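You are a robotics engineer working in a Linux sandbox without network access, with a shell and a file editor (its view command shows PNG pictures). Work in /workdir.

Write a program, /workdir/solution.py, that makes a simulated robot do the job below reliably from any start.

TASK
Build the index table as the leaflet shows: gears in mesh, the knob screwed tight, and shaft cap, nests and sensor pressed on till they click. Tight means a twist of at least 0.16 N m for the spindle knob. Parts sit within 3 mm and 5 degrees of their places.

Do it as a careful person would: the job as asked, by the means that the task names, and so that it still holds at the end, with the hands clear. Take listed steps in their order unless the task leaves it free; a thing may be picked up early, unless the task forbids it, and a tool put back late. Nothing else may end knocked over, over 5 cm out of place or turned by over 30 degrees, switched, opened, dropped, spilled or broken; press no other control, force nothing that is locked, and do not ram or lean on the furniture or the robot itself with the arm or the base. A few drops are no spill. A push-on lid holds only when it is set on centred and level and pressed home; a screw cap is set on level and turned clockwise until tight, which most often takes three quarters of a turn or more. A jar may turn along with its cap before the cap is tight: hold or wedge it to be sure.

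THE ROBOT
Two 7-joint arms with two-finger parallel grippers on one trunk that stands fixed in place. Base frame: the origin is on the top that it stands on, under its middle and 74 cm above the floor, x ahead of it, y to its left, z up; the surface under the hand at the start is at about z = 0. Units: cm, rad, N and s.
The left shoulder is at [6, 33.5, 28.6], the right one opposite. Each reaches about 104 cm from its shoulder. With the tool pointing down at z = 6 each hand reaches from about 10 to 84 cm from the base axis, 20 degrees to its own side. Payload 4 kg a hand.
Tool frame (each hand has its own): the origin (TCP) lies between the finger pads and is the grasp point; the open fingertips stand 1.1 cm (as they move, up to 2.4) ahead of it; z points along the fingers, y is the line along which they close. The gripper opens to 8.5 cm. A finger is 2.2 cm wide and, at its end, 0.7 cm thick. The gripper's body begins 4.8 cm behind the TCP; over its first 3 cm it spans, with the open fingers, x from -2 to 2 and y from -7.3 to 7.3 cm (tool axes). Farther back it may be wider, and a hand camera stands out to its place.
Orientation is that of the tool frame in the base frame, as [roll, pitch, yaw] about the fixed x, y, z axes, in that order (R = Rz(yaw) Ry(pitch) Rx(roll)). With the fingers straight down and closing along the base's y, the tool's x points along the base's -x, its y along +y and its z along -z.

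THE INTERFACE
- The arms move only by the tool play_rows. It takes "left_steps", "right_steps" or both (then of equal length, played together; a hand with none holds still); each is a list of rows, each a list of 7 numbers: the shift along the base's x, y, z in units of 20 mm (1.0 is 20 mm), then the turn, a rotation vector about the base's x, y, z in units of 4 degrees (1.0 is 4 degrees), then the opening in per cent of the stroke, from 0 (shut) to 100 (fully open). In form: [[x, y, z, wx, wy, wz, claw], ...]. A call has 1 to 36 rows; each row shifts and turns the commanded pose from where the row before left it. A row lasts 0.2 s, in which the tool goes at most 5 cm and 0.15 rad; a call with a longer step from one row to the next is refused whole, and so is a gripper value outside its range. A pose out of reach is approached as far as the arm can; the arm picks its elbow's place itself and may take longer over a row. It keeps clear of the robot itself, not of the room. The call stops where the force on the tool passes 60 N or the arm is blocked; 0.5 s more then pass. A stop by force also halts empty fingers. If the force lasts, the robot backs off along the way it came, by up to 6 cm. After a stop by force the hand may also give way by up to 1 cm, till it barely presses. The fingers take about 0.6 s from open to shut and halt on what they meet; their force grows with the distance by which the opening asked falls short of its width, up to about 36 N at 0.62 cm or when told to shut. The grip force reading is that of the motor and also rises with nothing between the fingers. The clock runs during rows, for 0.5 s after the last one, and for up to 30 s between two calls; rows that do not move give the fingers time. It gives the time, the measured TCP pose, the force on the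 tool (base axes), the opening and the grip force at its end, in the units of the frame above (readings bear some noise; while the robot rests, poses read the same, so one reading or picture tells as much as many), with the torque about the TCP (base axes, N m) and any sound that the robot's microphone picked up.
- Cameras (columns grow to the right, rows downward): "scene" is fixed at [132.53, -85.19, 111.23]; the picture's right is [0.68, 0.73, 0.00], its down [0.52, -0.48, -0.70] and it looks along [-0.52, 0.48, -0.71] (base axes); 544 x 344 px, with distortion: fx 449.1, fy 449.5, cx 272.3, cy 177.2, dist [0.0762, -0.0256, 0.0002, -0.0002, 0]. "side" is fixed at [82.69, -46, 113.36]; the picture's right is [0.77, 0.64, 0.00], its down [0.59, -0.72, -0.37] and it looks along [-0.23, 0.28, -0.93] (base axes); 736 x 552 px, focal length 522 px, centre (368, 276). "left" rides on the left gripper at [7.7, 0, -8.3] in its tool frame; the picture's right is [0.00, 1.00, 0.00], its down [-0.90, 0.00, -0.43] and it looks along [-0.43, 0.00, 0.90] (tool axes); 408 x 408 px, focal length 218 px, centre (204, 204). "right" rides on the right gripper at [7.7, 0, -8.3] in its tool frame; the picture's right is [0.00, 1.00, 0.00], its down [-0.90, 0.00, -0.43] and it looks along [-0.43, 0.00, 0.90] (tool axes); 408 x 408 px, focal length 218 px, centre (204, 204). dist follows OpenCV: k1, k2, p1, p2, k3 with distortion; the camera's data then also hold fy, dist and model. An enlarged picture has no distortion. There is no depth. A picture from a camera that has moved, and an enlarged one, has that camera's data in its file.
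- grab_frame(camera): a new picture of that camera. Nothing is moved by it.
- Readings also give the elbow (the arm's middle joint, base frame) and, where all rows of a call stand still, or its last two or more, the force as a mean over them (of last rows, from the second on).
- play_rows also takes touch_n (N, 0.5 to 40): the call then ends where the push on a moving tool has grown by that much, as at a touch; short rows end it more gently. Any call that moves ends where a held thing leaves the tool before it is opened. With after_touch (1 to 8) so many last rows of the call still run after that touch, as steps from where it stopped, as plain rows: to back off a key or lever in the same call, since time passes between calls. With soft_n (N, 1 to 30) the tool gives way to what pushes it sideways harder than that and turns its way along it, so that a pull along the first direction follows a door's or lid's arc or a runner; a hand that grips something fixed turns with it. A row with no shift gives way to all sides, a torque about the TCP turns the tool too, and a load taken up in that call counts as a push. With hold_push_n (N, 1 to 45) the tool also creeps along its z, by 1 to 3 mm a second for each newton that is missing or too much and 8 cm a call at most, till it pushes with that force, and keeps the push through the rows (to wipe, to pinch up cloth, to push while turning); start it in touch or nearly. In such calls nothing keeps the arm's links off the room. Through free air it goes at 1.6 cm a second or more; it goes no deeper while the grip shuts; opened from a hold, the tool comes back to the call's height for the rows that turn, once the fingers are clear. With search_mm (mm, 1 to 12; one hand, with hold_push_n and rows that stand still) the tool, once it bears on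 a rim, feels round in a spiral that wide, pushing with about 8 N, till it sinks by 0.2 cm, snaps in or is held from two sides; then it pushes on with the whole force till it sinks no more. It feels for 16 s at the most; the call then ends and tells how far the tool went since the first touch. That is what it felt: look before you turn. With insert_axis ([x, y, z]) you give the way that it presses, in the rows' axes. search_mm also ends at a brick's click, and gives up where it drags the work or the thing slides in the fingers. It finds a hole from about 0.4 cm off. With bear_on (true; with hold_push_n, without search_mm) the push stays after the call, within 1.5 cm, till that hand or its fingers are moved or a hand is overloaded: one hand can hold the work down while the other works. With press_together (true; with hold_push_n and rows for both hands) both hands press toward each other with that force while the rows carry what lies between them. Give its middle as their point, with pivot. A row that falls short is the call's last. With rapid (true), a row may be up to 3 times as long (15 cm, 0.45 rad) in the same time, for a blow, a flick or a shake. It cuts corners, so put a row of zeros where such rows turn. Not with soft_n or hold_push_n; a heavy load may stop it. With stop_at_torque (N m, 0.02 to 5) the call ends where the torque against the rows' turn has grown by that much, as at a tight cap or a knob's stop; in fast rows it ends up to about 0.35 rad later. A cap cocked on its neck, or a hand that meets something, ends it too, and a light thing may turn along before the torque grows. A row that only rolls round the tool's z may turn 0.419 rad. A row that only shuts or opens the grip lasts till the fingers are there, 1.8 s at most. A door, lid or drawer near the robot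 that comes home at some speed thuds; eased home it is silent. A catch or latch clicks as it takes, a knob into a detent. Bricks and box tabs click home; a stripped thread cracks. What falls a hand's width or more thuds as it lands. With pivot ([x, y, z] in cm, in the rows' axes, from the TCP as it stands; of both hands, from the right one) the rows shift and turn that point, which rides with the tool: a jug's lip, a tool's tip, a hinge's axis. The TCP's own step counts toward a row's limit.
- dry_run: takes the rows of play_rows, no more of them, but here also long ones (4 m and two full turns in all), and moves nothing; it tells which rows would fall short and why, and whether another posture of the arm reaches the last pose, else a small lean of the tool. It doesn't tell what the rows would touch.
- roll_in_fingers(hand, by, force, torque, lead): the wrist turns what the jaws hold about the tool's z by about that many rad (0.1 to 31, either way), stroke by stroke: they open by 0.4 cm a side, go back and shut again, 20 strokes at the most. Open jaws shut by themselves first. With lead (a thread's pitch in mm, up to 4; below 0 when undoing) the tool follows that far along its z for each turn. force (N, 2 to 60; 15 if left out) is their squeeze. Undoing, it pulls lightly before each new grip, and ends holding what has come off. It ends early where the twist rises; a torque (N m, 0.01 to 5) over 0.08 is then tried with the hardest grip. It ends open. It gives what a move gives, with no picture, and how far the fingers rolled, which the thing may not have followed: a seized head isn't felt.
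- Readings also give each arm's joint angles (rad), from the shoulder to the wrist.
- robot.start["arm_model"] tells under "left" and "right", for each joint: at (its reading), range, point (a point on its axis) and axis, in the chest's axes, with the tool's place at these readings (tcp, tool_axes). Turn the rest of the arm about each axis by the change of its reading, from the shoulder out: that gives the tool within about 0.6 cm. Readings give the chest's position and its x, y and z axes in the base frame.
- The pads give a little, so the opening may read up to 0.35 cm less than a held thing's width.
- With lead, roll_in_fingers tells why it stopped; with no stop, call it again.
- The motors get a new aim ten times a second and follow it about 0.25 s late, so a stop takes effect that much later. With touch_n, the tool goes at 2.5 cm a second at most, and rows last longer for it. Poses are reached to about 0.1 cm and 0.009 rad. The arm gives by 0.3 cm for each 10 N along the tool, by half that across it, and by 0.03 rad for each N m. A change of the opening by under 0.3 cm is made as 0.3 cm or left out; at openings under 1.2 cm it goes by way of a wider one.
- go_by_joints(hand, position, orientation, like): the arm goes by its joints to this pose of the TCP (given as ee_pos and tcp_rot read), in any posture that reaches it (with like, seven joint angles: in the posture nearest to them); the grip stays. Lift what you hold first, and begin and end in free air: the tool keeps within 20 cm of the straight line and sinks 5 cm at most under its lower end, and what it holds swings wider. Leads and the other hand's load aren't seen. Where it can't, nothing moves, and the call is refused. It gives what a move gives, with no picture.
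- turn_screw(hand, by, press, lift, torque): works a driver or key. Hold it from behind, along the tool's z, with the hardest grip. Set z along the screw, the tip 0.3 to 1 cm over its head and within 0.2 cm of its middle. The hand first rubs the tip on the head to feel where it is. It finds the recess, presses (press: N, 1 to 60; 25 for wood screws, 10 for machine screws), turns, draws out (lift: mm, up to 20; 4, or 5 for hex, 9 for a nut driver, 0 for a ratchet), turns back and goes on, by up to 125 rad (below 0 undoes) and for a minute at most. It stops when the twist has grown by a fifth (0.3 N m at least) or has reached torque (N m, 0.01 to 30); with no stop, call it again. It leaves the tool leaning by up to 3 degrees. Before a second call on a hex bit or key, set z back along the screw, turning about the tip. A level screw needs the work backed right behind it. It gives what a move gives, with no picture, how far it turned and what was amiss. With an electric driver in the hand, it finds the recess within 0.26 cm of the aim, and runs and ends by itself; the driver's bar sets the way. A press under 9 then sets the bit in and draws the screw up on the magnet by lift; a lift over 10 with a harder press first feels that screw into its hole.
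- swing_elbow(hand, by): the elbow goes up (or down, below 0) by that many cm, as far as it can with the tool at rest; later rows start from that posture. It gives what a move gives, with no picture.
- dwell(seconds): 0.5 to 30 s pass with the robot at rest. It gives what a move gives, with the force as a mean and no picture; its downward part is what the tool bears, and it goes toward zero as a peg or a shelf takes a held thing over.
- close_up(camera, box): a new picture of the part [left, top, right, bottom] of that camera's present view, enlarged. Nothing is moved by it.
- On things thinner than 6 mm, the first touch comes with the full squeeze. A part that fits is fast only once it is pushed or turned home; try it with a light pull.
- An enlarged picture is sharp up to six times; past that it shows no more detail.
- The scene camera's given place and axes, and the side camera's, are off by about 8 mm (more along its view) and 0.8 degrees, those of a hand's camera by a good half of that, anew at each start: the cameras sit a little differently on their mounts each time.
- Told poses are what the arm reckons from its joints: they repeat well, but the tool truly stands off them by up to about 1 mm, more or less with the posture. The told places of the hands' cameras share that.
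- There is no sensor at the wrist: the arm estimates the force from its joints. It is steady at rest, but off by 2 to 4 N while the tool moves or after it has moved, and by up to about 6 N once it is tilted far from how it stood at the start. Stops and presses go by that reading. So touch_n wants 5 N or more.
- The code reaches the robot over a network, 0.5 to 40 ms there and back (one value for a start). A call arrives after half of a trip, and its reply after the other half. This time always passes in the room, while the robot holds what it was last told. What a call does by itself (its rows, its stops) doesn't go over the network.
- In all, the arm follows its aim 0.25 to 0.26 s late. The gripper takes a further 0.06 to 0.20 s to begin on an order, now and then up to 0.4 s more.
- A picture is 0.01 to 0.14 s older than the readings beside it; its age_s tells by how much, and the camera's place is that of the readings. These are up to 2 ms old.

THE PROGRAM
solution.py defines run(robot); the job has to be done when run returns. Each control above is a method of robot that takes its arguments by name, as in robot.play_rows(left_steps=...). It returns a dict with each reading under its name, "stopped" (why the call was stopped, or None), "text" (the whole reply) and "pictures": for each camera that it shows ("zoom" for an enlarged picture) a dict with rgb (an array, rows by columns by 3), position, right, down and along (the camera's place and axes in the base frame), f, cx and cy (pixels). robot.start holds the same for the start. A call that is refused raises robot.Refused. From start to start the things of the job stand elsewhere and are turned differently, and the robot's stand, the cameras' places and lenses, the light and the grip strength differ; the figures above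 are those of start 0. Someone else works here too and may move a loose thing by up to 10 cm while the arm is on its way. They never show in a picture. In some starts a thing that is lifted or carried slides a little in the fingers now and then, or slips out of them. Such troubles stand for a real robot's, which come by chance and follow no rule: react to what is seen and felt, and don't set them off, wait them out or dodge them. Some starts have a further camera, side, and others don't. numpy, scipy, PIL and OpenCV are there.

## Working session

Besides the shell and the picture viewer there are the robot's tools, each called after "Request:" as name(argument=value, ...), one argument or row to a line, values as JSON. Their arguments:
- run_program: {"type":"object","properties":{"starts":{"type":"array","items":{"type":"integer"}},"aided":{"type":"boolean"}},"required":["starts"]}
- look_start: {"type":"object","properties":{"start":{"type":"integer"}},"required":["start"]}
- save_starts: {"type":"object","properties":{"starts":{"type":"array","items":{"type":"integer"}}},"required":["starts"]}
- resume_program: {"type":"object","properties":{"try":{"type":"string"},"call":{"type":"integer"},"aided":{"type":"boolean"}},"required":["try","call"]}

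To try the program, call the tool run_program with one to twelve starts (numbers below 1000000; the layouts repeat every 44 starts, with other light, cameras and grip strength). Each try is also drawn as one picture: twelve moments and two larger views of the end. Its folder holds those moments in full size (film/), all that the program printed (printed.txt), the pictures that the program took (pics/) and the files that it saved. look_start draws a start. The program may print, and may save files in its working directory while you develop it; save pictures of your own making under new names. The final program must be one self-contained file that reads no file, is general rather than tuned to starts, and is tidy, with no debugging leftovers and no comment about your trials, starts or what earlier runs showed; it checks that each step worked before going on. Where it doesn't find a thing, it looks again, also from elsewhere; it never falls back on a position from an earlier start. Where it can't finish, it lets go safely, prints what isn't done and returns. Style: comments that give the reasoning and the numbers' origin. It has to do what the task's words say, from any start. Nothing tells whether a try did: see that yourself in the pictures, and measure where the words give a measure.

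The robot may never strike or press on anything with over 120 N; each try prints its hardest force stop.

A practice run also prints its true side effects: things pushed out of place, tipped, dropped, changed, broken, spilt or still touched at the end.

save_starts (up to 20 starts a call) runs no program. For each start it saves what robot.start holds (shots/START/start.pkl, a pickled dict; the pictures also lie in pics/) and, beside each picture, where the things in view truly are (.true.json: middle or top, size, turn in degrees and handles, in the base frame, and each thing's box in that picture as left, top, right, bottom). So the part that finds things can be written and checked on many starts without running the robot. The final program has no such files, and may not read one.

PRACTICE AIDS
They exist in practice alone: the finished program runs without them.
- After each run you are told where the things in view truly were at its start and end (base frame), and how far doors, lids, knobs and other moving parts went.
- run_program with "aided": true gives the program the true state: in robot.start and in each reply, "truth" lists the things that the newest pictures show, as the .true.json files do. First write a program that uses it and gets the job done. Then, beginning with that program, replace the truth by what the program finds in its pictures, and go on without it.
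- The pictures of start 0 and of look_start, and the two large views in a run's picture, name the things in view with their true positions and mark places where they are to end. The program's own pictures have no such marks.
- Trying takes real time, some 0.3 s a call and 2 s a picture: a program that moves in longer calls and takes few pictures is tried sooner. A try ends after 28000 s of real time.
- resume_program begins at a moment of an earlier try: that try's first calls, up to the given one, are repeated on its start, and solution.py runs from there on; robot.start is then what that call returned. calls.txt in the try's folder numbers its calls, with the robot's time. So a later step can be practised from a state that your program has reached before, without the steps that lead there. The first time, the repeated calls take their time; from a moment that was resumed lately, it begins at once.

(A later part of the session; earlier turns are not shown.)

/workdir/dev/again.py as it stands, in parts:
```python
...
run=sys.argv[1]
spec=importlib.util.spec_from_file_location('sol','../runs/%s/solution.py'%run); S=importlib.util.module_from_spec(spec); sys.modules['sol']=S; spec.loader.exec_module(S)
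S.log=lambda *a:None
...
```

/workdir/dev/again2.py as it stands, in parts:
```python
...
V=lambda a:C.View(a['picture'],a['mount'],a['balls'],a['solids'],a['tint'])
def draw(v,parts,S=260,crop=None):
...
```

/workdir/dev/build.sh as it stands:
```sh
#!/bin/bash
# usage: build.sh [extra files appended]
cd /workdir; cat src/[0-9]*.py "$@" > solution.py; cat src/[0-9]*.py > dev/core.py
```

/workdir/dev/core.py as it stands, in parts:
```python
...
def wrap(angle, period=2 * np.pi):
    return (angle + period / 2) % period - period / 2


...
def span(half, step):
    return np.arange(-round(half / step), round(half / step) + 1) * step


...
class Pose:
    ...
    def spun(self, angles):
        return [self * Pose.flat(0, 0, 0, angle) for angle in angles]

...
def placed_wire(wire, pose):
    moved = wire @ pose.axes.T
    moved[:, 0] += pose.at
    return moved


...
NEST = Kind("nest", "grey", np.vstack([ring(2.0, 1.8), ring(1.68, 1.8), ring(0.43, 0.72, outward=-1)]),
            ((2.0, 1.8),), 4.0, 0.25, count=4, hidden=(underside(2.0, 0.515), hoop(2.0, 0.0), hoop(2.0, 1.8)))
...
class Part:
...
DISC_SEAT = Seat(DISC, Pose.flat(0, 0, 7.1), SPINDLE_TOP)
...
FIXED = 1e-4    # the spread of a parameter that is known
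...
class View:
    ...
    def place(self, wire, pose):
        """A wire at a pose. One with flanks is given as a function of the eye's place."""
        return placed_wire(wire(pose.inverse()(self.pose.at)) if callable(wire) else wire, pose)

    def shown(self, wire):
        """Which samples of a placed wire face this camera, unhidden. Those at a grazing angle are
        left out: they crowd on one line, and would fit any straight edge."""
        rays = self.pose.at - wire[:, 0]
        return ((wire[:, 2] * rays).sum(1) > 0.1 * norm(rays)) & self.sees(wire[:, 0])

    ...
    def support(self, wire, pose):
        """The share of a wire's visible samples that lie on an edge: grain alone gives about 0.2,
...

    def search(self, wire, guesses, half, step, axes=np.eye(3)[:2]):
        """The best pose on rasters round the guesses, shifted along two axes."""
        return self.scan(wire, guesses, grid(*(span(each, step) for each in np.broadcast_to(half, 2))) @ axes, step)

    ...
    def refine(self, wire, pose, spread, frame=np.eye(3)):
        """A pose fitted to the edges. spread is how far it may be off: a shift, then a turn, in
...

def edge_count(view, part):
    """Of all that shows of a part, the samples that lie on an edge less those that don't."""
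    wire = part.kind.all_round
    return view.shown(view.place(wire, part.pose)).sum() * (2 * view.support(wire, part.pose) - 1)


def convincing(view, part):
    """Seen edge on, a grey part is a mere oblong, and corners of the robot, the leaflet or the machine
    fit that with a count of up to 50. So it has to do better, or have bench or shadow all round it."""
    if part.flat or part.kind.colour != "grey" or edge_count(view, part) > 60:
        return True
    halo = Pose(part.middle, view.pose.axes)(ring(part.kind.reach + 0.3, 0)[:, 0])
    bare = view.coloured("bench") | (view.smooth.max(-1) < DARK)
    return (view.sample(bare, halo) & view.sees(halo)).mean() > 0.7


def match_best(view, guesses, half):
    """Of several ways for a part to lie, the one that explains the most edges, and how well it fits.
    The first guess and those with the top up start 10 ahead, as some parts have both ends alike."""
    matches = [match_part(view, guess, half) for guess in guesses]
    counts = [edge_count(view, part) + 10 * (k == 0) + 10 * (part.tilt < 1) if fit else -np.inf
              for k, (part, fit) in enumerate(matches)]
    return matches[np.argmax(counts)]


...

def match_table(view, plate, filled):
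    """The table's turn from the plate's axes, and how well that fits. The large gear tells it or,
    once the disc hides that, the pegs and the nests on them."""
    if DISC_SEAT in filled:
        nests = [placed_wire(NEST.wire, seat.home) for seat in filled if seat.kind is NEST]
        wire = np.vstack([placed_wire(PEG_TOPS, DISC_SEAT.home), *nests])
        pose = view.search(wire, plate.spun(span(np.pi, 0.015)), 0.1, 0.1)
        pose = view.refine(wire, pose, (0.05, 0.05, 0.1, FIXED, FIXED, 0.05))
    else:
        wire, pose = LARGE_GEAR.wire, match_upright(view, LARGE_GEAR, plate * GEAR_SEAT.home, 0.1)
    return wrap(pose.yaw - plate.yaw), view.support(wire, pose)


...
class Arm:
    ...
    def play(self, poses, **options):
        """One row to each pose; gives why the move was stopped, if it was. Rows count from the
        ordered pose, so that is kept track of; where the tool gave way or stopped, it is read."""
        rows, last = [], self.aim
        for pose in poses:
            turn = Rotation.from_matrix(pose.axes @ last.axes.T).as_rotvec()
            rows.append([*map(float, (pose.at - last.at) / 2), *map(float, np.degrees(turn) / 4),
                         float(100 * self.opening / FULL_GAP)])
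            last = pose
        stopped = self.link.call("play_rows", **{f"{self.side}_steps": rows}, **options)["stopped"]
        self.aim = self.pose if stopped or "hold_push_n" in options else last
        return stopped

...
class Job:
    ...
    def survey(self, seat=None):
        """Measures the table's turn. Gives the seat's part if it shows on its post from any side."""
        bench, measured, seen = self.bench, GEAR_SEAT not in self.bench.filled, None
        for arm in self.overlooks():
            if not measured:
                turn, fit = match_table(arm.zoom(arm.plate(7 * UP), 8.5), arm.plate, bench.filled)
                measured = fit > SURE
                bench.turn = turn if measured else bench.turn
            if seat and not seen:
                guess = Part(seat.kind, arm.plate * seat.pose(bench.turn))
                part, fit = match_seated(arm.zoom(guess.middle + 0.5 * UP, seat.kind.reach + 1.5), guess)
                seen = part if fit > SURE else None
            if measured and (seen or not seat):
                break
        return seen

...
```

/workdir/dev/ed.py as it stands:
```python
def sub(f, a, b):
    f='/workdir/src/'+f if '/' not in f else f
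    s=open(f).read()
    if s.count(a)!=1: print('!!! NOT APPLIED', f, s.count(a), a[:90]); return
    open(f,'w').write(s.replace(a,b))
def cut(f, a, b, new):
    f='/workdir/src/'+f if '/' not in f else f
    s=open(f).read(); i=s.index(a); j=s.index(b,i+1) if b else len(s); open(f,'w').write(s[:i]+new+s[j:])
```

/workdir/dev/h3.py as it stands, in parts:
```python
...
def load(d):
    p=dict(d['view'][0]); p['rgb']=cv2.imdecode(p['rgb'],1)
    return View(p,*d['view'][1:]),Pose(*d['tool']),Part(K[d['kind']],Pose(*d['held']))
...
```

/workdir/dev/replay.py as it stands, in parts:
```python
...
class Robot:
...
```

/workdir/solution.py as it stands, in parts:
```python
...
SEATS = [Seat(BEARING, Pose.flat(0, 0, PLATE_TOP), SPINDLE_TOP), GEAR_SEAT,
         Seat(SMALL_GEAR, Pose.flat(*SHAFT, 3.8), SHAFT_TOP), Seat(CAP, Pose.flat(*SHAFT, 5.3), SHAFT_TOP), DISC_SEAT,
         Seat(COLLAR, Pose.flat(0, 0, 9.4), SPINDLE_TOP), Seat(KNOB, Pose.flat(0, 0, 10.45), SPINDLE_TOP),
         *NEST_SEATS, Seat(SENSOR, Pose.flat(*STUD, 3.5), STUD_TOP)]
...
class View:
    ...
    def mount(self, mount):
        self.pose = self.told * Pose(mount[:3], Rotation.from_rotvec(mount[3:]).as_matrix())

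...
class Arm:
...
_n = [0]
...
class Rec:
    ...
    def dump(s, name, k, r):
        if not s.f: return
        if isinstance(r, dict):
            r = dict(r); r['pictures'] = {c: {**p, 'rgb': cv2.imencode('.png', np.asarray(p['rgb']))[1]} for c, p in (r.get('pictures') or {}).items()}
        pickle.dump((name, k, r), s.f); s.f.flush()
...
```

Request:
run_program(
  starts=[200,203,211,205,214,222,225,229],
)

```text
start 200: the program ran to its end; ended at 1650 s after 675 calls; force stops 0; side effects: none; picture: runs/035_start200/film.png
truly, at the start (base frame, cm): bearing middle [75.2, -2.3, 0.5], turned -174.0 degrees; large gear middle [91.6, -5.5, 2.6], turned 61.0 degrees; small gear middle [54.6, 6.6, 0.7], turned -136.0 degrees; index disc middle [29.4, 2.3, 1.2], turned 111.0 degrees; collar middle [73.6, -18.1, 0.5], turned 95.0 degrees; shaft cap middle [79.9, 8.0, 0.7], turned 157.0 degrees; spindle knob middle [67.5, 6.1, 1.0], turned -141.0 degrees; position sensor middle [75.0, -27.7, 2.3], turned 137.0 degrees; workpiece nest middle [18.7, -24.1, 0.9], turned -64.0 degrees; workpiece nest middle [21.2, -13.3, 0.9], turned 15.0 degrees; workpiece nest middle [35.4, -32.9, 0.9], turned -65.0 degrees; workpiece nest middle [12.5, 11.1, 0.9], turned 169.0 degrees; leaflet middle [57.0, 26.6, 13.3], turned -3.0 degrees
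truly, at the end (base frame, cm): bearing middle [53.0, -6.0, 3.5], turned 61.0 degrees; large gear middle [52.9, -6.0, 6.6], turned -3.0 degrees; small gear middle [60.4, -6.0, 4.5], turned -64.0 degrees; index disc middle [52.9, -6.0, 8.2], turned 90.0 degrees; collar middle [53.0, -6.0, 9.8], turned 112.0 degrees; shaft cap middle [60.3, -6.0, 6.0], turned 113.0 degrees; spindle knob middle [53.0, -6.0, 11.5], turned -89.0 degrees; position sensor middle [45.5, -12.0, 5.9], turned 97.0 degrees; workpiece nest middle [58.2, -6.1, 8.7], turned -35.0 degrees; workpiece nest middle [52.9, -11.3, 8.7], turned 36.0 degrees; workpiece nest middle [47.6, -6.0, 8.7], turned -27.0 degrees; workpiece nest middle [53.0, -0.7, 8.7], turned 141.0 degrees; leaflet middle [57.0, 26.6, 13.3], turned -3.0 degrees
The index table is built.
real 2464 cpu 280 rss 218

start 203: the program ran to its end; ended at 1177 s after 494 calls; force stops 0; side effects: none; picture: runs/035_start203/film.png
truly, at the start (base frame, cm): bearing middle [76.8, -11.3, 0.5], turned 8.0 degrees; large gear middle [94.6, -7.8, 2.6], turned -163.0 degrees; small gear middle [75.3, 6.0, 0.7], turned -58.0 degrees; index disc middle [34.6, 2.4, 1.2], turned 151.0 degrees; collar middle [53.3, 6.9, 0.5], turned 71.0 degrees; shaft cap middle [69.9, 6.5, 0.7], turned 92.0 degrees; spindle knob middle [62.6, -18.1, 1.0], turned -93.0 degrees; position sensor middle [74.3, -20.3, 2.3], turned 70.0 degrees; workpiece nest middle [48.2, -22.7, 0.9], turned 94.0 degrees; workpiece nest middle [35.9, -28.7, 0.9], turned 146.0 degrees; workpiece nest middle [39.2, -14.4, 0.9], turned -48.0 degrees; workpiece nest middle [25.3, -22.2, 0.9], turned 152.0 degrees; leaflet middle [51.2, 26.8, 13.3],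 turned 2.0 degrees
truly, at the end (base frame, cm): bearing middle [53.0, -6.0, 3.5], turned -154.0 degrees; large gear middle [53.0, -6.0, 6.6], turned -178.0 degrees; small gear middle [60.3, -6.1, 4.5], turned -37.0 degrees; index disc middle [53.0, -6.0, 8.2], turned 179.0 degrees; collar middle [53.0, -6.0, 9.8], turned 61.0 degrees; shaft cap middle [60.3, -6.0, 6.0], turned 56.0 degrees; spindle knob middle [53.0, -6.0, 11.5], turned -157.0 degrees; position sensor middle [45.5, -12.0, 5.9], turned 106.0 degrees; workpiece nest middle [53.0, -11.3, 8.7], turned 126.0 degrees; workpiece nest middle [58.3, -6.0, 8.7], turned 168.0 degrees; workpiece nest middle [47.7, -5.9, 8.7], turned 168.0 degrees; workpiece nest middle [53.1, -0.7, 8.7], turned -153.0 degrees; leaflet middle [51.2, 26.8, 13.3], turned 2.0 degrees
The index table is built.
real 1823 cpu 188 rss 288

start 211: the program ran to its end; ended at 1702 s after 630 calls; force stops 0; side effects: none; picture: runs/035_start211/film.png
truly, at the start (base frame, cm): bearing middle [13.8, 8.9, 0.5], turned -3.0 degrees; large gear middle [23.4, -24.7, 2.6], turned -114.0 degrees; small gear middle [43.0, 9.5, 0.7], turned -15.0 degrees; index disc middle [32.0, 45.8, 1.2], turned 6.0 degrees; collar middle [42.5, 28.1, 0.5], turned 160.0 degrees; shaft cap middle [23.5, -5.9, 0.7], turned -6.0 degrees; spindle knob middle [15.2, 20.1, 1.0], turned -165.0 degrees; position sensor middle [40.2, -24.9, 2.3], turned 163.0 degrees; workpiece nest middle [19.9, 48.2, 0.9], turned -83.0 degrees; workpiece nest middle [44.5, 67.6, 0.9], turned -9.0 degrees; workpiece nest middle [25.0, 67.6, 0.9], turned 114.0 degrees; workpiece nest middle [22.1, 59.5, 0.9], turned -124.0 degrees; leaflet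 middle [58.2, 31.3, 13.3], turned -87.0 degrees
truly, at the end (base frame, cm): bearing middle [29.0, 22.0, 3.5], turned 172.0 degrees; large gear middle [29.0, 22.0, 6.6], turned -89.0 degrees; small gear middle [29.0, 14.7, 4.5], turned -38.0 degrees; index disc middle [29.0, 21.9, 8.2], turned -90.0 degrees; collar middle [29.0, 22.0, 9.8], turned 124.0 degrees; shaft cap middle [29.0, 14.7, 6.0], turned 24.0 degrees; spindle knob middle [29.0, 22.0, 11.5], turned -132.0 degrees; position sensor middle [23.0, 29.5, 5.9], turned -72.0 degrees; workpiece nest middle [29.0, 16.6, 8.7], turned -169.0 degrees; workpiece nest middle [23.7, 21.9, 8.7], turned -90.0 degrees; workpiece nest middle [29.0, 27.2, 8.7], turned 3.0 degrees; workpiece nest middle [34.3, 21.9, 8.7], turned -107.0 degrees
The index table is built.
real 2598 cpu 619 rss 323

start 205: the program ran to its end; ended at 1543 s after 650 calls; force stops 0; side effects: none; picture: runs/035_start205/film.png
truly, at the start (base frame, cm): bearing middle [36.8, 0.6, 0.5], turned 115.0 degrees; large gear middle [21.5, -3.4, 2.6], turned 152.0 degrees; small gear middle [14.9, -19.9, 0.7], turned 66.0 degrees; index disc middle [58.0, 38.7, 1.2], turned -52.0 degrees; collar middle [28.1, 5.2, 0.5], turned 153.0 degrees; shaft cap middle [5.0, 14.4, 0.7], turned -126.0 degrees; spindle knob middle [17.3, 20.2, 1.0], turned -48.0 degrees; position sensor middle [7.1, 24.2, 2.3], turned 29.0 degrees; workpiece nest middle [55.2, 60.2, 0.9], turned -105.0 degrees; workpiece nest middle [49.4, 17.8, 0.9], turned -67.0 degrees; workpiece nest middle [73.9, 45.3, 0.9], turned 140.0 degrees; workpiece nest middle [29.5, 41.5, 0.9], turned -1.0 degrees; leaflet middle [54.5, -3.9, 13.3], turned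 -131.0 degrees
truly, at the end (base frame, cm): bearing middle [36.1, 23.4, 3.5], turned -175.0 degrees; large gear middle [36.0, 23.4, 6.6], turned -135.0 degrees; small gear middle [30.9, 18.1, 4.5], turned 72.0 degrees; index disc middle [36.0, 23.4, 8.2], turned -46.0 degrees; collar middle [36.1, 23.4, 9.8], turned -69.0 degrees; shaft cap middle [30.9, 18.2, 6.0], turned -3.0 degrees; spindle knob middle [36.1, 23.3, 11.5], turned 57.0 degrees; position sensor middle [37.1, 32.9, 5.9], turned -142.0 degrees; workpiece nest middle [32.3, 27.2, 8.7], turned -149.0 degrees; workpiece nest middle [44.8, 18.1, 2.1], turned -64.0 degrees; workpiece nest middle [32.2, 19.7, 8.7], turned 140.0 degrees; workpiece nest middle [39.7, 19.6, 8.7], turned -139.0 degrees
The index table is built.
real 2231 cpu 228 rss 218

start 214: the program ran to its end; ended at 2631 s after 586 calls; force stops 0; side effects: none; picture: runs/035_start214/film.png
truly, at the start (base frame, cm): bearing middle [8.4, -66.7, 0.5], turned -137.0 degrees; large gear middle [32.4, -66.4, 2.6], turned -164.0 degrees; small gear middle [18.9, -70.1, 0.7], turned 18.0 degrees; index disc middle [40.4, 7.5, 1.2], turned 4.0 degrees; collar middle [37.5, -38.3, 0.5], turned -118.0 degrees; shaft cap middle [12.0, -38.9, 0.7], turned 41.0 degrees; spindle knob middle [22.8, -53.3, 1.0], turned 67.0 degrees; position sensor middle [38.2, -43.9, 2.3], turned 12.0 degrees; workpiece nest middle [39.5, -7.5, 0.9], turned -44.0 degrees; workpiece nest middle [4.4, -17.7, 0.9], turned -123.0 degrees; workpiece nest middle [28.4, 21.9, 0.9], turned -99.0 degrees; workpiece nest middle [40.0, -17.9, 0.9], turned 35.0 degrees; leaflet middle [56.8, -28.0, 13.3], turned -91.0 degrees
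truly, at the end (base frame, cm): bearing middle [24.0, -23.0, 3.5], turned 2.0 degrees; large gear middle [24.0, -23.0, 6.6], turned -90.0 degrees; small gear middle [24.0, -30.4, 4.5], turned -90.0 degrees; index disc middle [24.0, -23.0, 8.2], turned 0.0 degrees; collar middle [24.0, -23.0, 9.8], turned -29.0 degrees; shaft cap middle [24.0, -30.3, 6.0], turned 129.0 degrees; spindle knob middle [40.6, -6.6, 2.8], turned -176.0 degrees; position sensor middle [38.2, -43.9, 2.3], turned 12.0 degrees; workpiece nest middle [39.5, -7.5, 0.9], turned -44.0 degrees; workpiece nest middle [4.4, -17.7, 0.9], turned -123.0 degrees; workpiece nest middle [28.4, 21.9, 0.9], turned -99.0 degrees; workpiece nest middle [40.0, -17.9, 0.9], turned 35.0 degrees
Not done: fitting the spindle knob, fitting the nest, fitting the nest, fitting the nest, fitting the nest, fitting the position sensor.
real 4638 cpu 1949 rss 218

start 222: the program ran to its end; ended at 1630 s after 628 calls; force stops 0; side effects: none; picture: runs/035_start222/film.png
truly, at the start (base frame, cm): bearing middle [16.8, 26.9, 0.5], turned 152.0 degrees; large gear middle [19.4, 4.4, 2.6], turned -157.0 degrees; small gear middle [46.4, 11.8, 0.7], turned -150.0 degrees; index disc middle [58.6, 31.7, 1.2], turned 44.0 degrees; collar middle [0.4, 19.6, 0.5], turned -88.0 degrees; shaft cap middle [13.6, 13.0, 0.7], turned 109.0 degrees; spindle knob middle [8.8, 22.5, 1.0], turned 102.0 degrees; position sensor middle [11.2, -1.8, 2.3], turned -132.0 degrees; workpiece nest middle [49.6, 43.1, 0.9], turned -141.0 degrees; workpiece nest middle [32.9, 37.0, 0.9], turned -36.0 degrees; workpiece nest middle [72.3, 55.9, 0.9], turned -138.0 degrees; workpiece nest middle [58.5, 55.4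, 0.9], turned 85.0 degrees; leaflet middle [54.6, -2.9, 13.3], turned -141.0 degrees
truly, at the end (base frame, cm): bearing middle [36.0, 23.3, 3.5], turned 176.0 degrees; large gear middle [36.0, 23.4, 6.6], turned -136.0 degrees; small gear middle [30.9, 18.1, 4.5], turned 150.0 degrees; index disc middle [36.0, 23.4, 8.2], turned 45.0 degrees; collar middle [36.1, 23.3, 9.8], turned 79.0 degrees; shaft cap middle [30.9, 18.2, 6.0], turned 97.0 degrees; spindle knob middle [36.1, 23.3, 11.5], turned -123.0 degrees; position sensor middle [37.1, 32.9, 5.9], turned 82.0 degrees; workpiece nest middle [32.2, 19.6, 8.7], turned -149.0 degrees; workpiece nest middle [39.8, 27.1, 8.7], turned 17.0 degrees; workpiece nest middle [39.7, 19.6, 8.7], turned 176.0 degrees; workpiece nest middle [32.3, 27.1, 8.7], turned 45.0 degrees
The index table is built.
real 2432 cpu 476 rss 218

start 225: the program ran to its end; ended at 1742 s after 742 calls; force stops 0; side effects: none; picture: runs/035_start225/film.png
truly, at the start (base frame, cm): bearing middle [0.3, -20.9, 0.5], turned 120.0 degrees; large gear middle [29.7, -25.0, 2.6], turned -57.0 degrees; small gear middle [8.4, 13.4, 0.7], turned -80.0 degrees; index disc middle [32.5, 47.1, 1.2], turned -5.0 degrees; collar middle [27.0, -7.0, 0.5], turned 94.0 degrees; shaft cap middle [3.1, 9.3, 0.7], turned 51.0 degrees; spindle knob middle [10.2, 6.3, 1.0], turned 75.0 degrees; position sensor middle [19.4, -6.2, 2.3], turned -80.0 degrees; workpiece nest middle [15.8, 33.0, 0.9], turned 3.0 degrees; workpiece nest middle [40.9, 27.0, 0.9], turned -108.0 degrees; workpiece nest middle [33.6, 33.2, 0.9], turned 96.0 degrees; workpiece nest middle [15.4, 52.2, 0.9], turned 149.0 degrees; leaflet middle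 [55.5, 12.4, 13.3], turned -92.0 degrees
truly, at the end (base frame, cm): bearing middle [24.0, 17.0, 3.5], turned 71.0 degrees; large gear middle [24.0, 17.0, 6.6], turned -1.0 degrees; small gear middle [24.0, 9.6, 4.5], turned 92.0 degrees; index disc middle [24.0, 17.0, 8.2], turned -91.0 degrees; collar middle [24.0, 17.0, 9.8], turned 118.0 degrees; spindle knob middle [24.0, 17.0, 11.5], turned 60.0 degrees; position sensor middle [18.0, 24.5, 5.9], turned -145.0 degrees; workpiece nest middle [24.0, 22.3, 8.7], turned 65.0 degrees; workpiece nest middle [29.3, 16.9, 8.7], turned -105.0 degrees; workpiece nest middle [18.7, 17.0, 8.7], turned -23.0 degrees; workpiece nest middle [23.9, 11.7, 8.7], turned 20.0 degrees
The index table is built.
real 2464 cpu 328 rss 218

start 229: the program ran to its end; ended at 1387 s after 566 calls; force stops 0; side effects: none; picture: runs/035_start229/film.png
truly, at the start (base frame, cm): bearing middle [44.3, 18.3, 0.5], turned 3.0 degrees; large gear middle [37.5, -19.4, 2.6], turned -143.0 degrees; small gear middle [14.4, -0.9, 0.7], turned -163.0 degrees; index disc middle [38.0, 44.1, 1.2], turned -81.0 degrees; collar middle [16.8, -13.6, 0.5], turned 112.0 degrees; shaft cap middle [10.2, -21.9, 0.7], turned 142.0 degrees; spindle knob middle [41.5, 3.5, 1.0], turned -23.0 degrees; position sensor middle [32.7, -38.0, 2.3], turned -118.0 degrees; workpiece nest middle [30.1, 60.1, 0.9], turned 72.0 degrees; workpiece nest middle [43.7, 29.5, 0.9], turned -93.0 degrees; workpiece nest middle [15.7, 29.4, 0.9], turned -3.0 degrees; workpiece nest middle [19.1, 36.3, 0.9], turned -150.0 degrees; leaflet middle [60.1, 15.6, 13.3], turned -91.0 degrees
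truly, at the end (base frame, cm): bearing middle [29.0, 17.0, 3.5], turned -84.0 degrees; large gear middle [29.0, 17.0, 6.6], turned -91.0 degrees; small gear middle [29.0, 9.6, 4.5], turned 115.0 degrees; index disc middle [29.1, 17.1, 8.2], turned 180.0 degrees; collar middle [29.0, 17.0, 9.8], turned -169.0 degrees; shaft cap middle [29.0, 9.7, 6.0], turned 168.0 degrees; spindle knob middle [29.0, 17.0, 11.5], turned -163.0 degrees; position sensor middle [23.0, 24.5, 5.9], turned 18.0 degrees; workpiece nest middle [34.4, 17.0, 8.7], turned -11.0 degrees; workpiece nest middle [29.0, 11.8, 8.7], turned -139.0 degrees; workpiece nest middle [23.8, 17.1, 8.7], turned -160.0 degrees; workpiece nest middle [29.1, 22.4, 8.7], turned 165.0 degrees
The index table is built.
real 1983 cpu 210 rss 218
```

View /workdir/runs/035_start205/film.png

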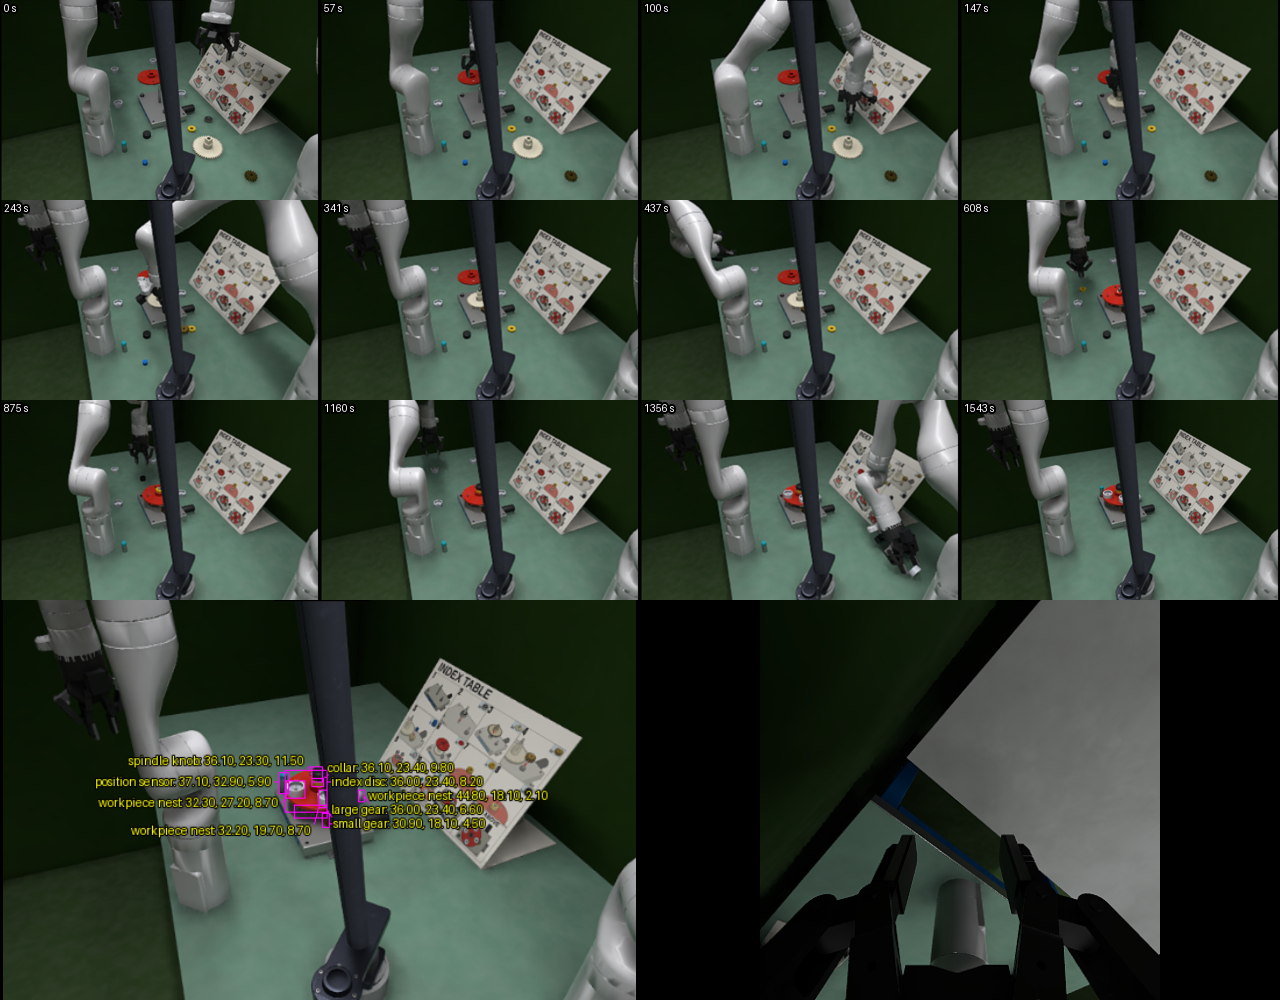

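```bash
cd /workdir; awk '/STEP nest/{f=1} f' runs/035_start205/dev.txt | grep -v "blob.*None" | cut -c1-150 | sed 's/play_rows//' | tail -62
```

```text
STEP nest t 1152.7
  take left nest [55.21 60.19  0.  ] tilt 0.0  sq 0
   peg [ 0.07  0.1  -0.  ]
   hold #473 left [ 0.03  0.06 -0.07] [0.37 0.07 0.  ] gap 4.02
   #475 t=1177.7  {'touch_n': 7} stopped in row 7 (left hand): the force on the tool changed by as much as was asked; the commanded pose now 
   #477 t=1181.9  {'hold_push_n': 26, 'insert_axis': [0, 0, -1]} heard: snap
   match_table #481 -1.8 fit 0.90
   match_seated #482 [ 0.13 -0.01 -0.03] fit 0.96
STEP nest t 1186.7
  take left nest [49.27 17.71  0.  ] tilt 0.0  sq 0
   #490 t=1199.6 go_by_joints {'hand': 'left'} stopped (left hand): the held thing left the tool; the commanded pose is now the measured one
  TROUBLE the left arm was stopped on its way: stopped (left hand): the held thing left the tool; the commanded pose is now the measured one
STEP nest t 1202.1
   match_table #493 -1.6 fit 0.65
   match_seated #494 [ 0.14  0.02 -0.06] fit 0.39
   match_seated #497 [ 0.12  0.04 -0.06] fit 0.98
  take right nest [32.46 27.21  7.85] tilt 0.0  sq 0.0
   #508 t=1237.8  {} heard: pop
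   peg [-0.13 -0.08 -0.  ]
   hold #512 right [0.06 0.   0.03] [0.23 4.09 0.01] gap 4.02
   #515 t=1247.7  {'hold_push_n': 16, 'insert_axis': [0, 0, -1]} heard: snap
   match_table #519 -1.1 fit 0.53
   match_seated #520 [-0.04 -0.08 -0.08] fit 0.85
   match_table #522 -1.2 fit 0.64
STEP nest t 1258.4
  take left nest [73.83 45.25  0.  ] tilt 0.0  sq 0
   peg [ 0.03 -0.07 -0.  ]
   hold #538 left [ 0.02  0.   -0.05] [-0.29  0.03  0.01] gap 4.02
   #540 t=1302.6  {'touch_n': 7} stopped in row 7 (left hand): the force on the tool changed by as much as was asked; the commanded pose now 
   #542 t=1306.8  {'hold_push_n': 26, 'insert_axis': [0, 0, -1]} heard: snap
   match_table #546 -1.3 fit 0.70
   match_seated #547 [ 0.06 -0.02 -0.07] fit 0.97
  take right nest [29.39 41.48  0.  ] tilt 0.0  sq 0
   #562 t=1355.2  {'touch_n': 6} stopped in row 11 (right hand): the force on the tool changed by as much as was asked; the commanded pose no
STAGE take by ends nest lean 0.16 short 0 to [46.47 29.58  1.  ]
  take left nest [ 19.67 -26.22   0.  ] tilt 1.6 ENDS sq 0.3
STAGE failed the nest has to be taken another way
STEP nest t 1378.7
  take left nest [ 19.17 -26.5    0.  ] tilt 1.4  sq 0
   #586 t=1411.5  {'touch_n': 6} stopped in row 11 (left hand): the force on the tool changed by as much as was asked; the commanded pose now
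STEP nest t 1414.0
  take left nest [ 21.89 -15.48   0.  ] tilt 0.0  sq 0
   peg [ 0.1  -0.04 -0.  ]
   hold #600 left [ 0.01  0.05 -0.04] [-0.07  0.1   0.  ] gap 4.02
   #602 t=1440.1  {'touch_n': 7} stopped in row 7 (left hand): the force on the tool changed by as much as was asked; the commanded pose now 
   #603 t=1457.6  {'hold_push_n': 10, 'search_mm': 3, 'insert_axis': [0, 0, -1]} the left tool went since the first touch: [-0.17, 0.14, -0.1
   #605 t=1461.8  {'hold_push_n': 26, 'insert_axis': [0, 0, -1]} heard: snap
   match_table #609 -0.5 fit 0.66
   match_seated #610 [-0.04  0.05 -0.04] fit 0.94
STEP position sensor t 1466.7
  take left position sensor [ 7.08 24.32  0.  ] tilt 0.0  sq 0
   #622 t=1493.8  {'touch_n': 6} stopped in row 11 (left hand): the force on the tool changed by as much as was asked; the commanded pose now
STEP position sensor t 1496.4
  take left position sensor [40.97 45.91  0.  ] tilt 0.0  sq 0
   hold #634 left [-0.02 -0.05  0.06] [-0.18  0.2   0.  ] gap 1.76
   #636 t=1521.7  {'touch_n': 7} stopped in row 8 (left hand): the force on the tool changed by as much as was asked; the commanded pose now 
   #638 t=1525.9  {'hold_push_n': 26, 'insert_axis': [0, 0, -1]} heard: snap
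   match_table #642 -0.6 fit 0.48
   match_seated #643 [-0.    0.04  0.15] fit 0.95
   match_table #645 -0.6 fit 0.66
STEP straighten t 1534.5
   match_table #646 -0.6 fit 0.66
```

```bash
cd /workdir/dev && cat > table.py <<'E'
"""table.py RUN: replays with the run's own build, and saves what each match_table saw"""
import sys,os,numpy as np,pickle,importlib.util
os.environ['REPLAY']='1'
from replay import *
run=sys.argv[1]
spec=importlib.util.spec_from_file_location('sol','../runs/%s/solution.py'%run); S=importlib.util.module_from_spec(spec); sys.modules['sol']=S; spec.loader.exec_module(S)
S.log=lambda *a:None
last={}; out=[]
_view=S.Arm.view
def view(arm,picture):
    v=_view(arm,picture); v.args=dict(picture=picture,mount=arm.mount.copy(),balls=v.balls,solids=v.solids,tint=arm.bench_tint); last['arm']=arm; return v
S.Arm.view=view
_t=S.match_table
def t(v,plate,filled,*a):
    r=_t(v,plate,filled,*a)
    out.append(dict(n=S._n[0],view=v.args,plate=(plate.at,plate.axes),filled=[S.SEATS.index(s) for s in filled],turn=last['arm'].bench.turn,r=r)); pickle.dump(out,open('tb_%s.pkl'%run,'wb'))
    return r
S.match_table=t
try: S.run(Robot('../runs/'+run))
except End as e: print(e)
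E
export OMP_NUM_THREADS=1; (for r in 035_start229 035_start203; do timeout 280 python table.py $r; done > /tmp/a1.txt 2>&1 &); for r in 035_start205 034_start219; do timeout 280 python table.py $r; done; ls tb_*; awk '/STEP spindle/{f=1} f' ../runs/035_start214/dev.txt | grep "take \|TROUBLE\|DROP" | cut -c1-100 | uniq -c | head -20
```

```text
The index table is built.
real 190 cpu 187 rss 256
The index table is built.
real 77 cpu 76 rss 242
tb_034_start219.pkl
tb_035_start203.pkl
tb_035_start205.pkl
tb_035_start229.pkl
      1   take right spindle knob [ 22.79 -53.27  -0.  ] tilt 0.0  sq 0
      1   take left spindle knob [20.52 -0.42  0.  ] tilt 0.0  sq 0
      1 DROP #321 spindle knob off 2.5 at [-16.33  16.63]
      1   TROUBLE dropped
      2   TROUBLE the spindle knob can't be found
```

```bash
cd /workdir && PYTHONPATH=dev python - <<'E'
from ed import *
f='20_vision.py'
sub(f,'''    def search(self, wire, guesses, half, step''','''    def count(self, wire, pose):
        """Of a wire's visible samples, those that lie on an edge less those that don't."""
        return self.shown(self.place(wire, pose)).sum() * (2 * self.support(wire, pose) - 1)

    def search(self, wire, guesses, half, step''')
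cut(f,'def edge_count(','def convincing(','')
sub(f,'or edge_count(view, part) > 60','or view.count(part.kind.all_round, part.pose) > 60')
sub(f,'counts = [edge_count(view, part) + 10','counts = [view.count(part.kind.all_round, part.pose) + 10')
sub(f,'''def match_table(view, plate, filled):
    """The table's turn from the plate's axes, and how well that fits. The large gear tells it or,
    once the disc hides that, the pegs and the nests on them."""''','''def match_table(view, plate, filled, turn):
    """The table's turn from the plate's axes, and how well that fits. The large gear tells it or,
    once the disc hides that, the pegs and the nests on them. Only the nests tell one quarter from
    another, and they may be hidden; so a quarter away from the last known turn costs half a nest's samples."""''')
sub(f,'''        pose = view.search(wire, plate.spun(span(np.pi, 0.015)), 0.1, 0.1)
        pose = view.refine(wire, pose, (0.05, 0.05, 0.1, FIXED, FIXED, 0.05))
''','''        pose = view.search(wire, plate.spun(span(np.pi, 0.015)), 0.1, 0.1)
        poses = [view.refine(wire, quarter, (0.05, 0.05, 0.1, FIXED, FIXED, 0.05))
                 for quarter in pose.spun(np.arange(4) * np.pi / 2)]
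        pose = max(poses, key=lambda pose: view.count(wire, pose) - 33 * abs(wrap(pose.yaw - plate.yaw - turn)))
''')
sub('60_job.py','arm.plate, bench.filled)','arm.plate, bench.filled, bench.turn)')
E
dev/build.sh dev/wrap.py; python dev/undef.py dev/core.py | tail -3; cd dev; cat > table2.py <<'E'
from again2 import *
import glob
ims=[]
for f in sorted(glob.glob('tb_*.pkl')):
    for d in pickle.load(open(f,'rb')):
        filled=[C.SEATS[i] for i in d['filled']]; k=sum(s.kind is C.NEST for s in filled)
        if not k: continue
        v=V(d['view']); plate=C.Pose(*d['plate']); r=C.match_table(v,plate,filled,d['turn'])
        wire=np.vstack([C.placed_wire(C.PEG_TOPS,C.DISC_SEAT.home)]+[C.placed_wire(C.NEST.wire,s.home) for s in filled if s.kind is C.NEST])
        cs=[v.count(wire,v.refine(wire,p,(.05,.05,.1,1e-4,1e-4,.05))) for p in plate.spun(r[0]+np.arange(4)*np.pi/2)]
        print(f[-7:-4],d['n'],'nests',k,'was %4.0f old %6.1f %.2f new %6.1f %.2f'%(np.degrees(d['turn']),np.degrees(d['r'][0]),d['r'][1],np.degrees(r[0]),r[1]),np.round(cs).astype(int))
        if f[-7:-4]=='205' and d['n'] in (481,493,519): ims.append(draw(v,[(C.Part(C.NEST,plate*s.pose(t)),c,0) for s in filled if s.kind is C.NEST for t,c in ((d['r'][0],(255,0,255)),)],400))
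cv2.imwrite('a.png',np.hstack(ims))
E
OMP_NUM_THREADS=1 python table2.py
```

```text
unused globals ['run']
unused methods []
long []
219 316 nests 1 was    0 old    0.1 0.87 new    0.1 0.87 [124 -16 -31 -34]
219 336 nests 2 was    0 old    0.1 0.90 new    0.1 0.90 [211  63 -53  79]
219 356 nests 3 was    0 old   -1.1 0.91 new   -1.1 0.91 [230 128  45  67]
219 377 nests 4 was   -1 old   89.6 0.87 new   -0.4 0.87 [345 345 345 345]
219 397 nests 4 was   90 old  -90.4 0.89 new   89.6 0.89 [119 119 119 119]
219 399 nests 4 was  -90 old  179.6 0.88 new  -90.4 0.88 [113 113 113 113]
203 354 nests 1 was  -90 old  -86.6 0.82 new  -86.6 0.82 [108 -76 -64 -64]
203 373 nests 2 was  -87 old  -85.8 0.76 new  -85.8 0.76 [ 131   40 -113   -4]
203 390 nests 2 was  -86 old  -85.8 0.85 new  -85.8 0.85 [ 190   14 -135   43]
205 481 nests 1 was  -90 old  -91.8 0.90 new  -91.8 0.90 [130 -38   2 -36]
205 493 nests 1 was  -92 old  178.4 0.65 new  -91.4 0.44 [-18 -60 -78  14]
205 519 nests 2 was  178 old  178.9 0.53 new  178.9 0.53 [ 14  25 -49 -64]
205 522 nests 2 was  178 old  178.8 0.64 new  178.8 0.64 [  69   34 -107  -78]
205 546 nests 3 was  179 old  178.7 0.70 new  178.7 0.70 [142 134 -42  -9]
205 609 nests 4 was  179 old  179.5 0.66 new  179.5 0.66 [141 141 141 141]
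205 642 nests 4 was  179 old  179.4 0.48 new  179.4 0.48 [0 0 0 0]
205 645 nests 4 was  179 old  -90.6 0.66 new  179.4 0.66 [131 131 131 131]
205 646 nests 4 was  -91 old  179.4 0.66 new  -90.6 0.66 [132 132 132 132]
229 404 nests 1 was   -0 old    1.3 0.91 new    1.3 0.91 [124 -50  22 -50]
229 423 nests 2 was    1 old    1.0 0.86 new    1.0 0.86 [ 191   30 -119   55]
229 461 nests 3 was    1 old    1.4 0.80 new    1.4 0.80 [200 120  42  64]
229 530 nests 4 was    1 old  -92.6 0.93 new   -2.6 0.93 [406 406 406 406]
229 552 nests 4 was  -93 old  177.4 0.73 new  -92.6 0.73 [130 130 130 130]
229 554 nests 4 was  177 old  177.4 0.76 new  177.4 0.76 [144 144 144 144]
229 563 nests 4 was  177 old  -90.3 0.90 new  179.7 0.90 [376 376 376 376]
```

View /workdir/dev/a.png

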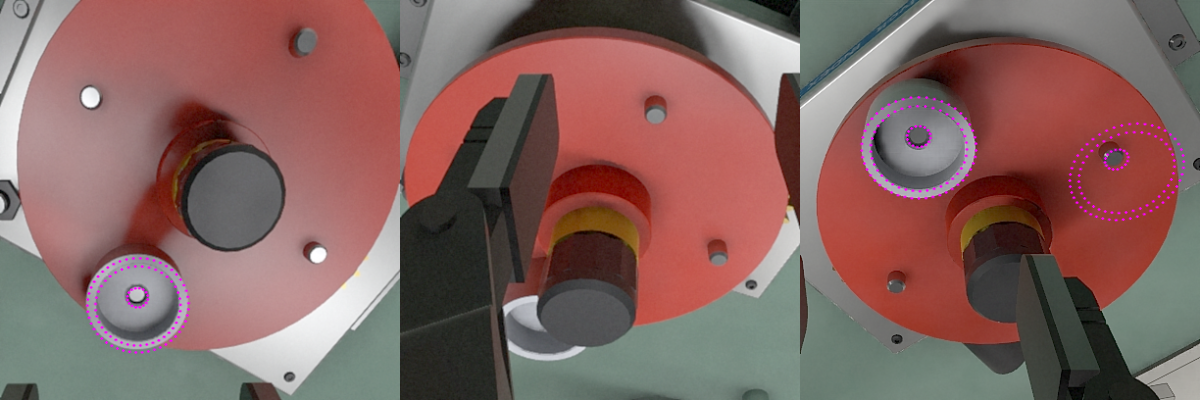

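```bash
cd /workdir && dev/build.sh && python dev/undef.py dev/core.py | tail -3 && python -c "import ast;ast.parse(open('solution.py').read())" && md5sum solution.py && cp -r src /tmp/src_v10 && grep -n "edge_count\|open(\|pickle" solution.py; diff /tmp/solution_v9.py solution.py | grep '^>' | cut -c1-125 | head -70
```

```text
unused globals ['run']
unused methods []
long []
98fee24aeab0ef45500553193fc6f8b9  solution.py
> PLATE_FEET = [(-10.6, 0, 0.6), (13.6, 0, 0.6)]       # the middles of what stands out from under the body
>     @property
>     def width(self):
>         """Between the pads, with its pose given in the tool's frame: it may be held by its two ends."""
>         return self.kind.height if abs(self.pose.axes[1, 2]) > 0.7 else self.kind.width
> 
>         """Points on its upper side that have the colour of its kind; upright faces may mirror the bench."""
>         return self.frame(line((-0.95 * radius, 0, self.kind.bright), (-0.95 * radius, 0, top), 8)[:, 0])
>     def count(self, wire, pose):
>         """Of a wire's visible samples, those that lie on an edge less those that don't."""
>         return self.shown(self.place(wire, pose)).sum() * (2 * self.support(wire, pose) - 1)
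> 
>     if part.flat or part.kind.colour != "grey" or view.count(part.kind.all_round, part.pose) > 60:
>     counts = [view.count(part.kind.all_round, part.pose) + 10 * (k == 0) + 10 * (part.tilt < 1) if fit else -np.inf
> def match_table(view, plate, filled, turn):
>     once the disc hides that, the pegs and the nests on them. Only the nests tell one quarter from
>     another, and they may be hidden; so a quarter away from the last known turn costs half a nest's samples."""
>         poses = [view.refine(wire, quarter, (0.05, 0.05, 0.1, FIXED, FIXED, 0.05))
>                  for quarter in pose.spun(np.arange(4) * np.pi / 2)]
>         pose = max(poses, key=lambda pose: view.count(wire, pose) - 33 * abs(wrap(pose.yaw - plate.yaw - turn)))
>         tops += [(self.plate(foot), 3.5) for foot in PLATE_FEET]
>         return -0.6 < self.gap - self.held.width < 0.4
> TRIES = 24                      # a part that has rolled against something far off takes up to ten
> def gaps(width):
>     return [width, width + OPEN_BY]
> def grasps(part, lean=0.0, count=0, ends=False):
>     pad. On a fallen part the pads stay within its foot and its side, so that it can be set down on either.
>     One that lies on its side can also be taken by its two ends."""
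>     if ends:
>         axes = fingers_down(part.yaw + np.array([1, -1]) * np.pi / 2, lean)
>         tips = part.spot + dip * np.cross(axes[:, :, 1], UP) + (0.25 + abs(dip)) * UP
>     elif part.flat:
>     return tips - tip_ahead(kind.height if ends else kind.width) * axes[:, :, 2], axes
> def best_stand(arm, part, lean=0.0, slant=0.0, short=0.0, count=48, ends=False):
>     places, axes = grasps(part, lean, count, ends)
>     worth = arm.rate(places, axes, rises, gaps(part.kind.height if ends else part.kind.width), part)
>                 turn, fit = match_table(arm.zoom(arm.plate(7 * UP), 8.5), arm.plate, bench.filled, bench.turn)
>                 worth = arm.rate(*grasps(part, lean), (CARRY - part.pose.at[2]) * UP, gaps(kind.width), part)
>             taking = arm.rate(places, axes, HOVER * UP, gaps(kind.width), part)
>             worth = arm.rate(spots[k] - under, axes, HOVER * UP, gaps(held.width))
>         with the pads standing out over its foot; if it has rolled against something, by both ends.
>         Coming at a slant gets under the trunk's clamp; with the part at their edge, the pads get
>         at one that is against a wall."""
>         holds = ([(part, part, False) for part in parts]
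>                  + [(part, part.flipped(), False) for part in parts if np.sin(part.tilt) > 0.6]
>                  + [(part, part, True) for part in parts if abs(part.tilt - ON_SIDE) < 0.2])
>         for short, slant, lean, arm, (part, as_if, ends) in product(shorts, (0, 7, -7), LEANS, self.arms, holds):
>             if short and not (part.flat or ends):
>             worth, grasp = best_stand(arm, as_if, lean, slant, short, ends=ends)
>             tip = tipping(part, lean) if as_if is part and not (short or ends) else 0.0
>         kind, held, self.lost_at = part.kind, Part(part.kind, grasp.pose.inverse() * part.pose), part.spot
>         self.use(arm).set_gap(held.width + OPEN_BY)
>         part.pose, grasp.pose = pose, pose * held.pose.inverse()
>         if changed or arm.rate(grasp.pose.at, grasp.pose.axes, grasp.rise, gaps(held.width), part)[0] == -np.inf:
>         arm.held.pose.at[1] -= arm.held.middle[1]       # the fingers centre it
>         width, arm.held = arm.held.width, None
>         arm.set_gap(width + OPEN_BY)
>             if arm.rate(tool(lowest + 0.1).at, tool(0).axes, 0 * UP, gaps(kind.width), Part(kind, goal))[0] == -np.inf:
>             worth = (arm.rate(places, axes, HOVER * UP, gaps(NEST.width), nest) + (arm is self.active)
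>                      + arm.rate(back(places), back.axes @ axes, HOVER * UP, gaps(NEST.width), nest))
>             width, arm.held, self.lost_at = arm.held.width, None, arm.pose.at
>             arm.set_gap(width + OPEN_BY)
```

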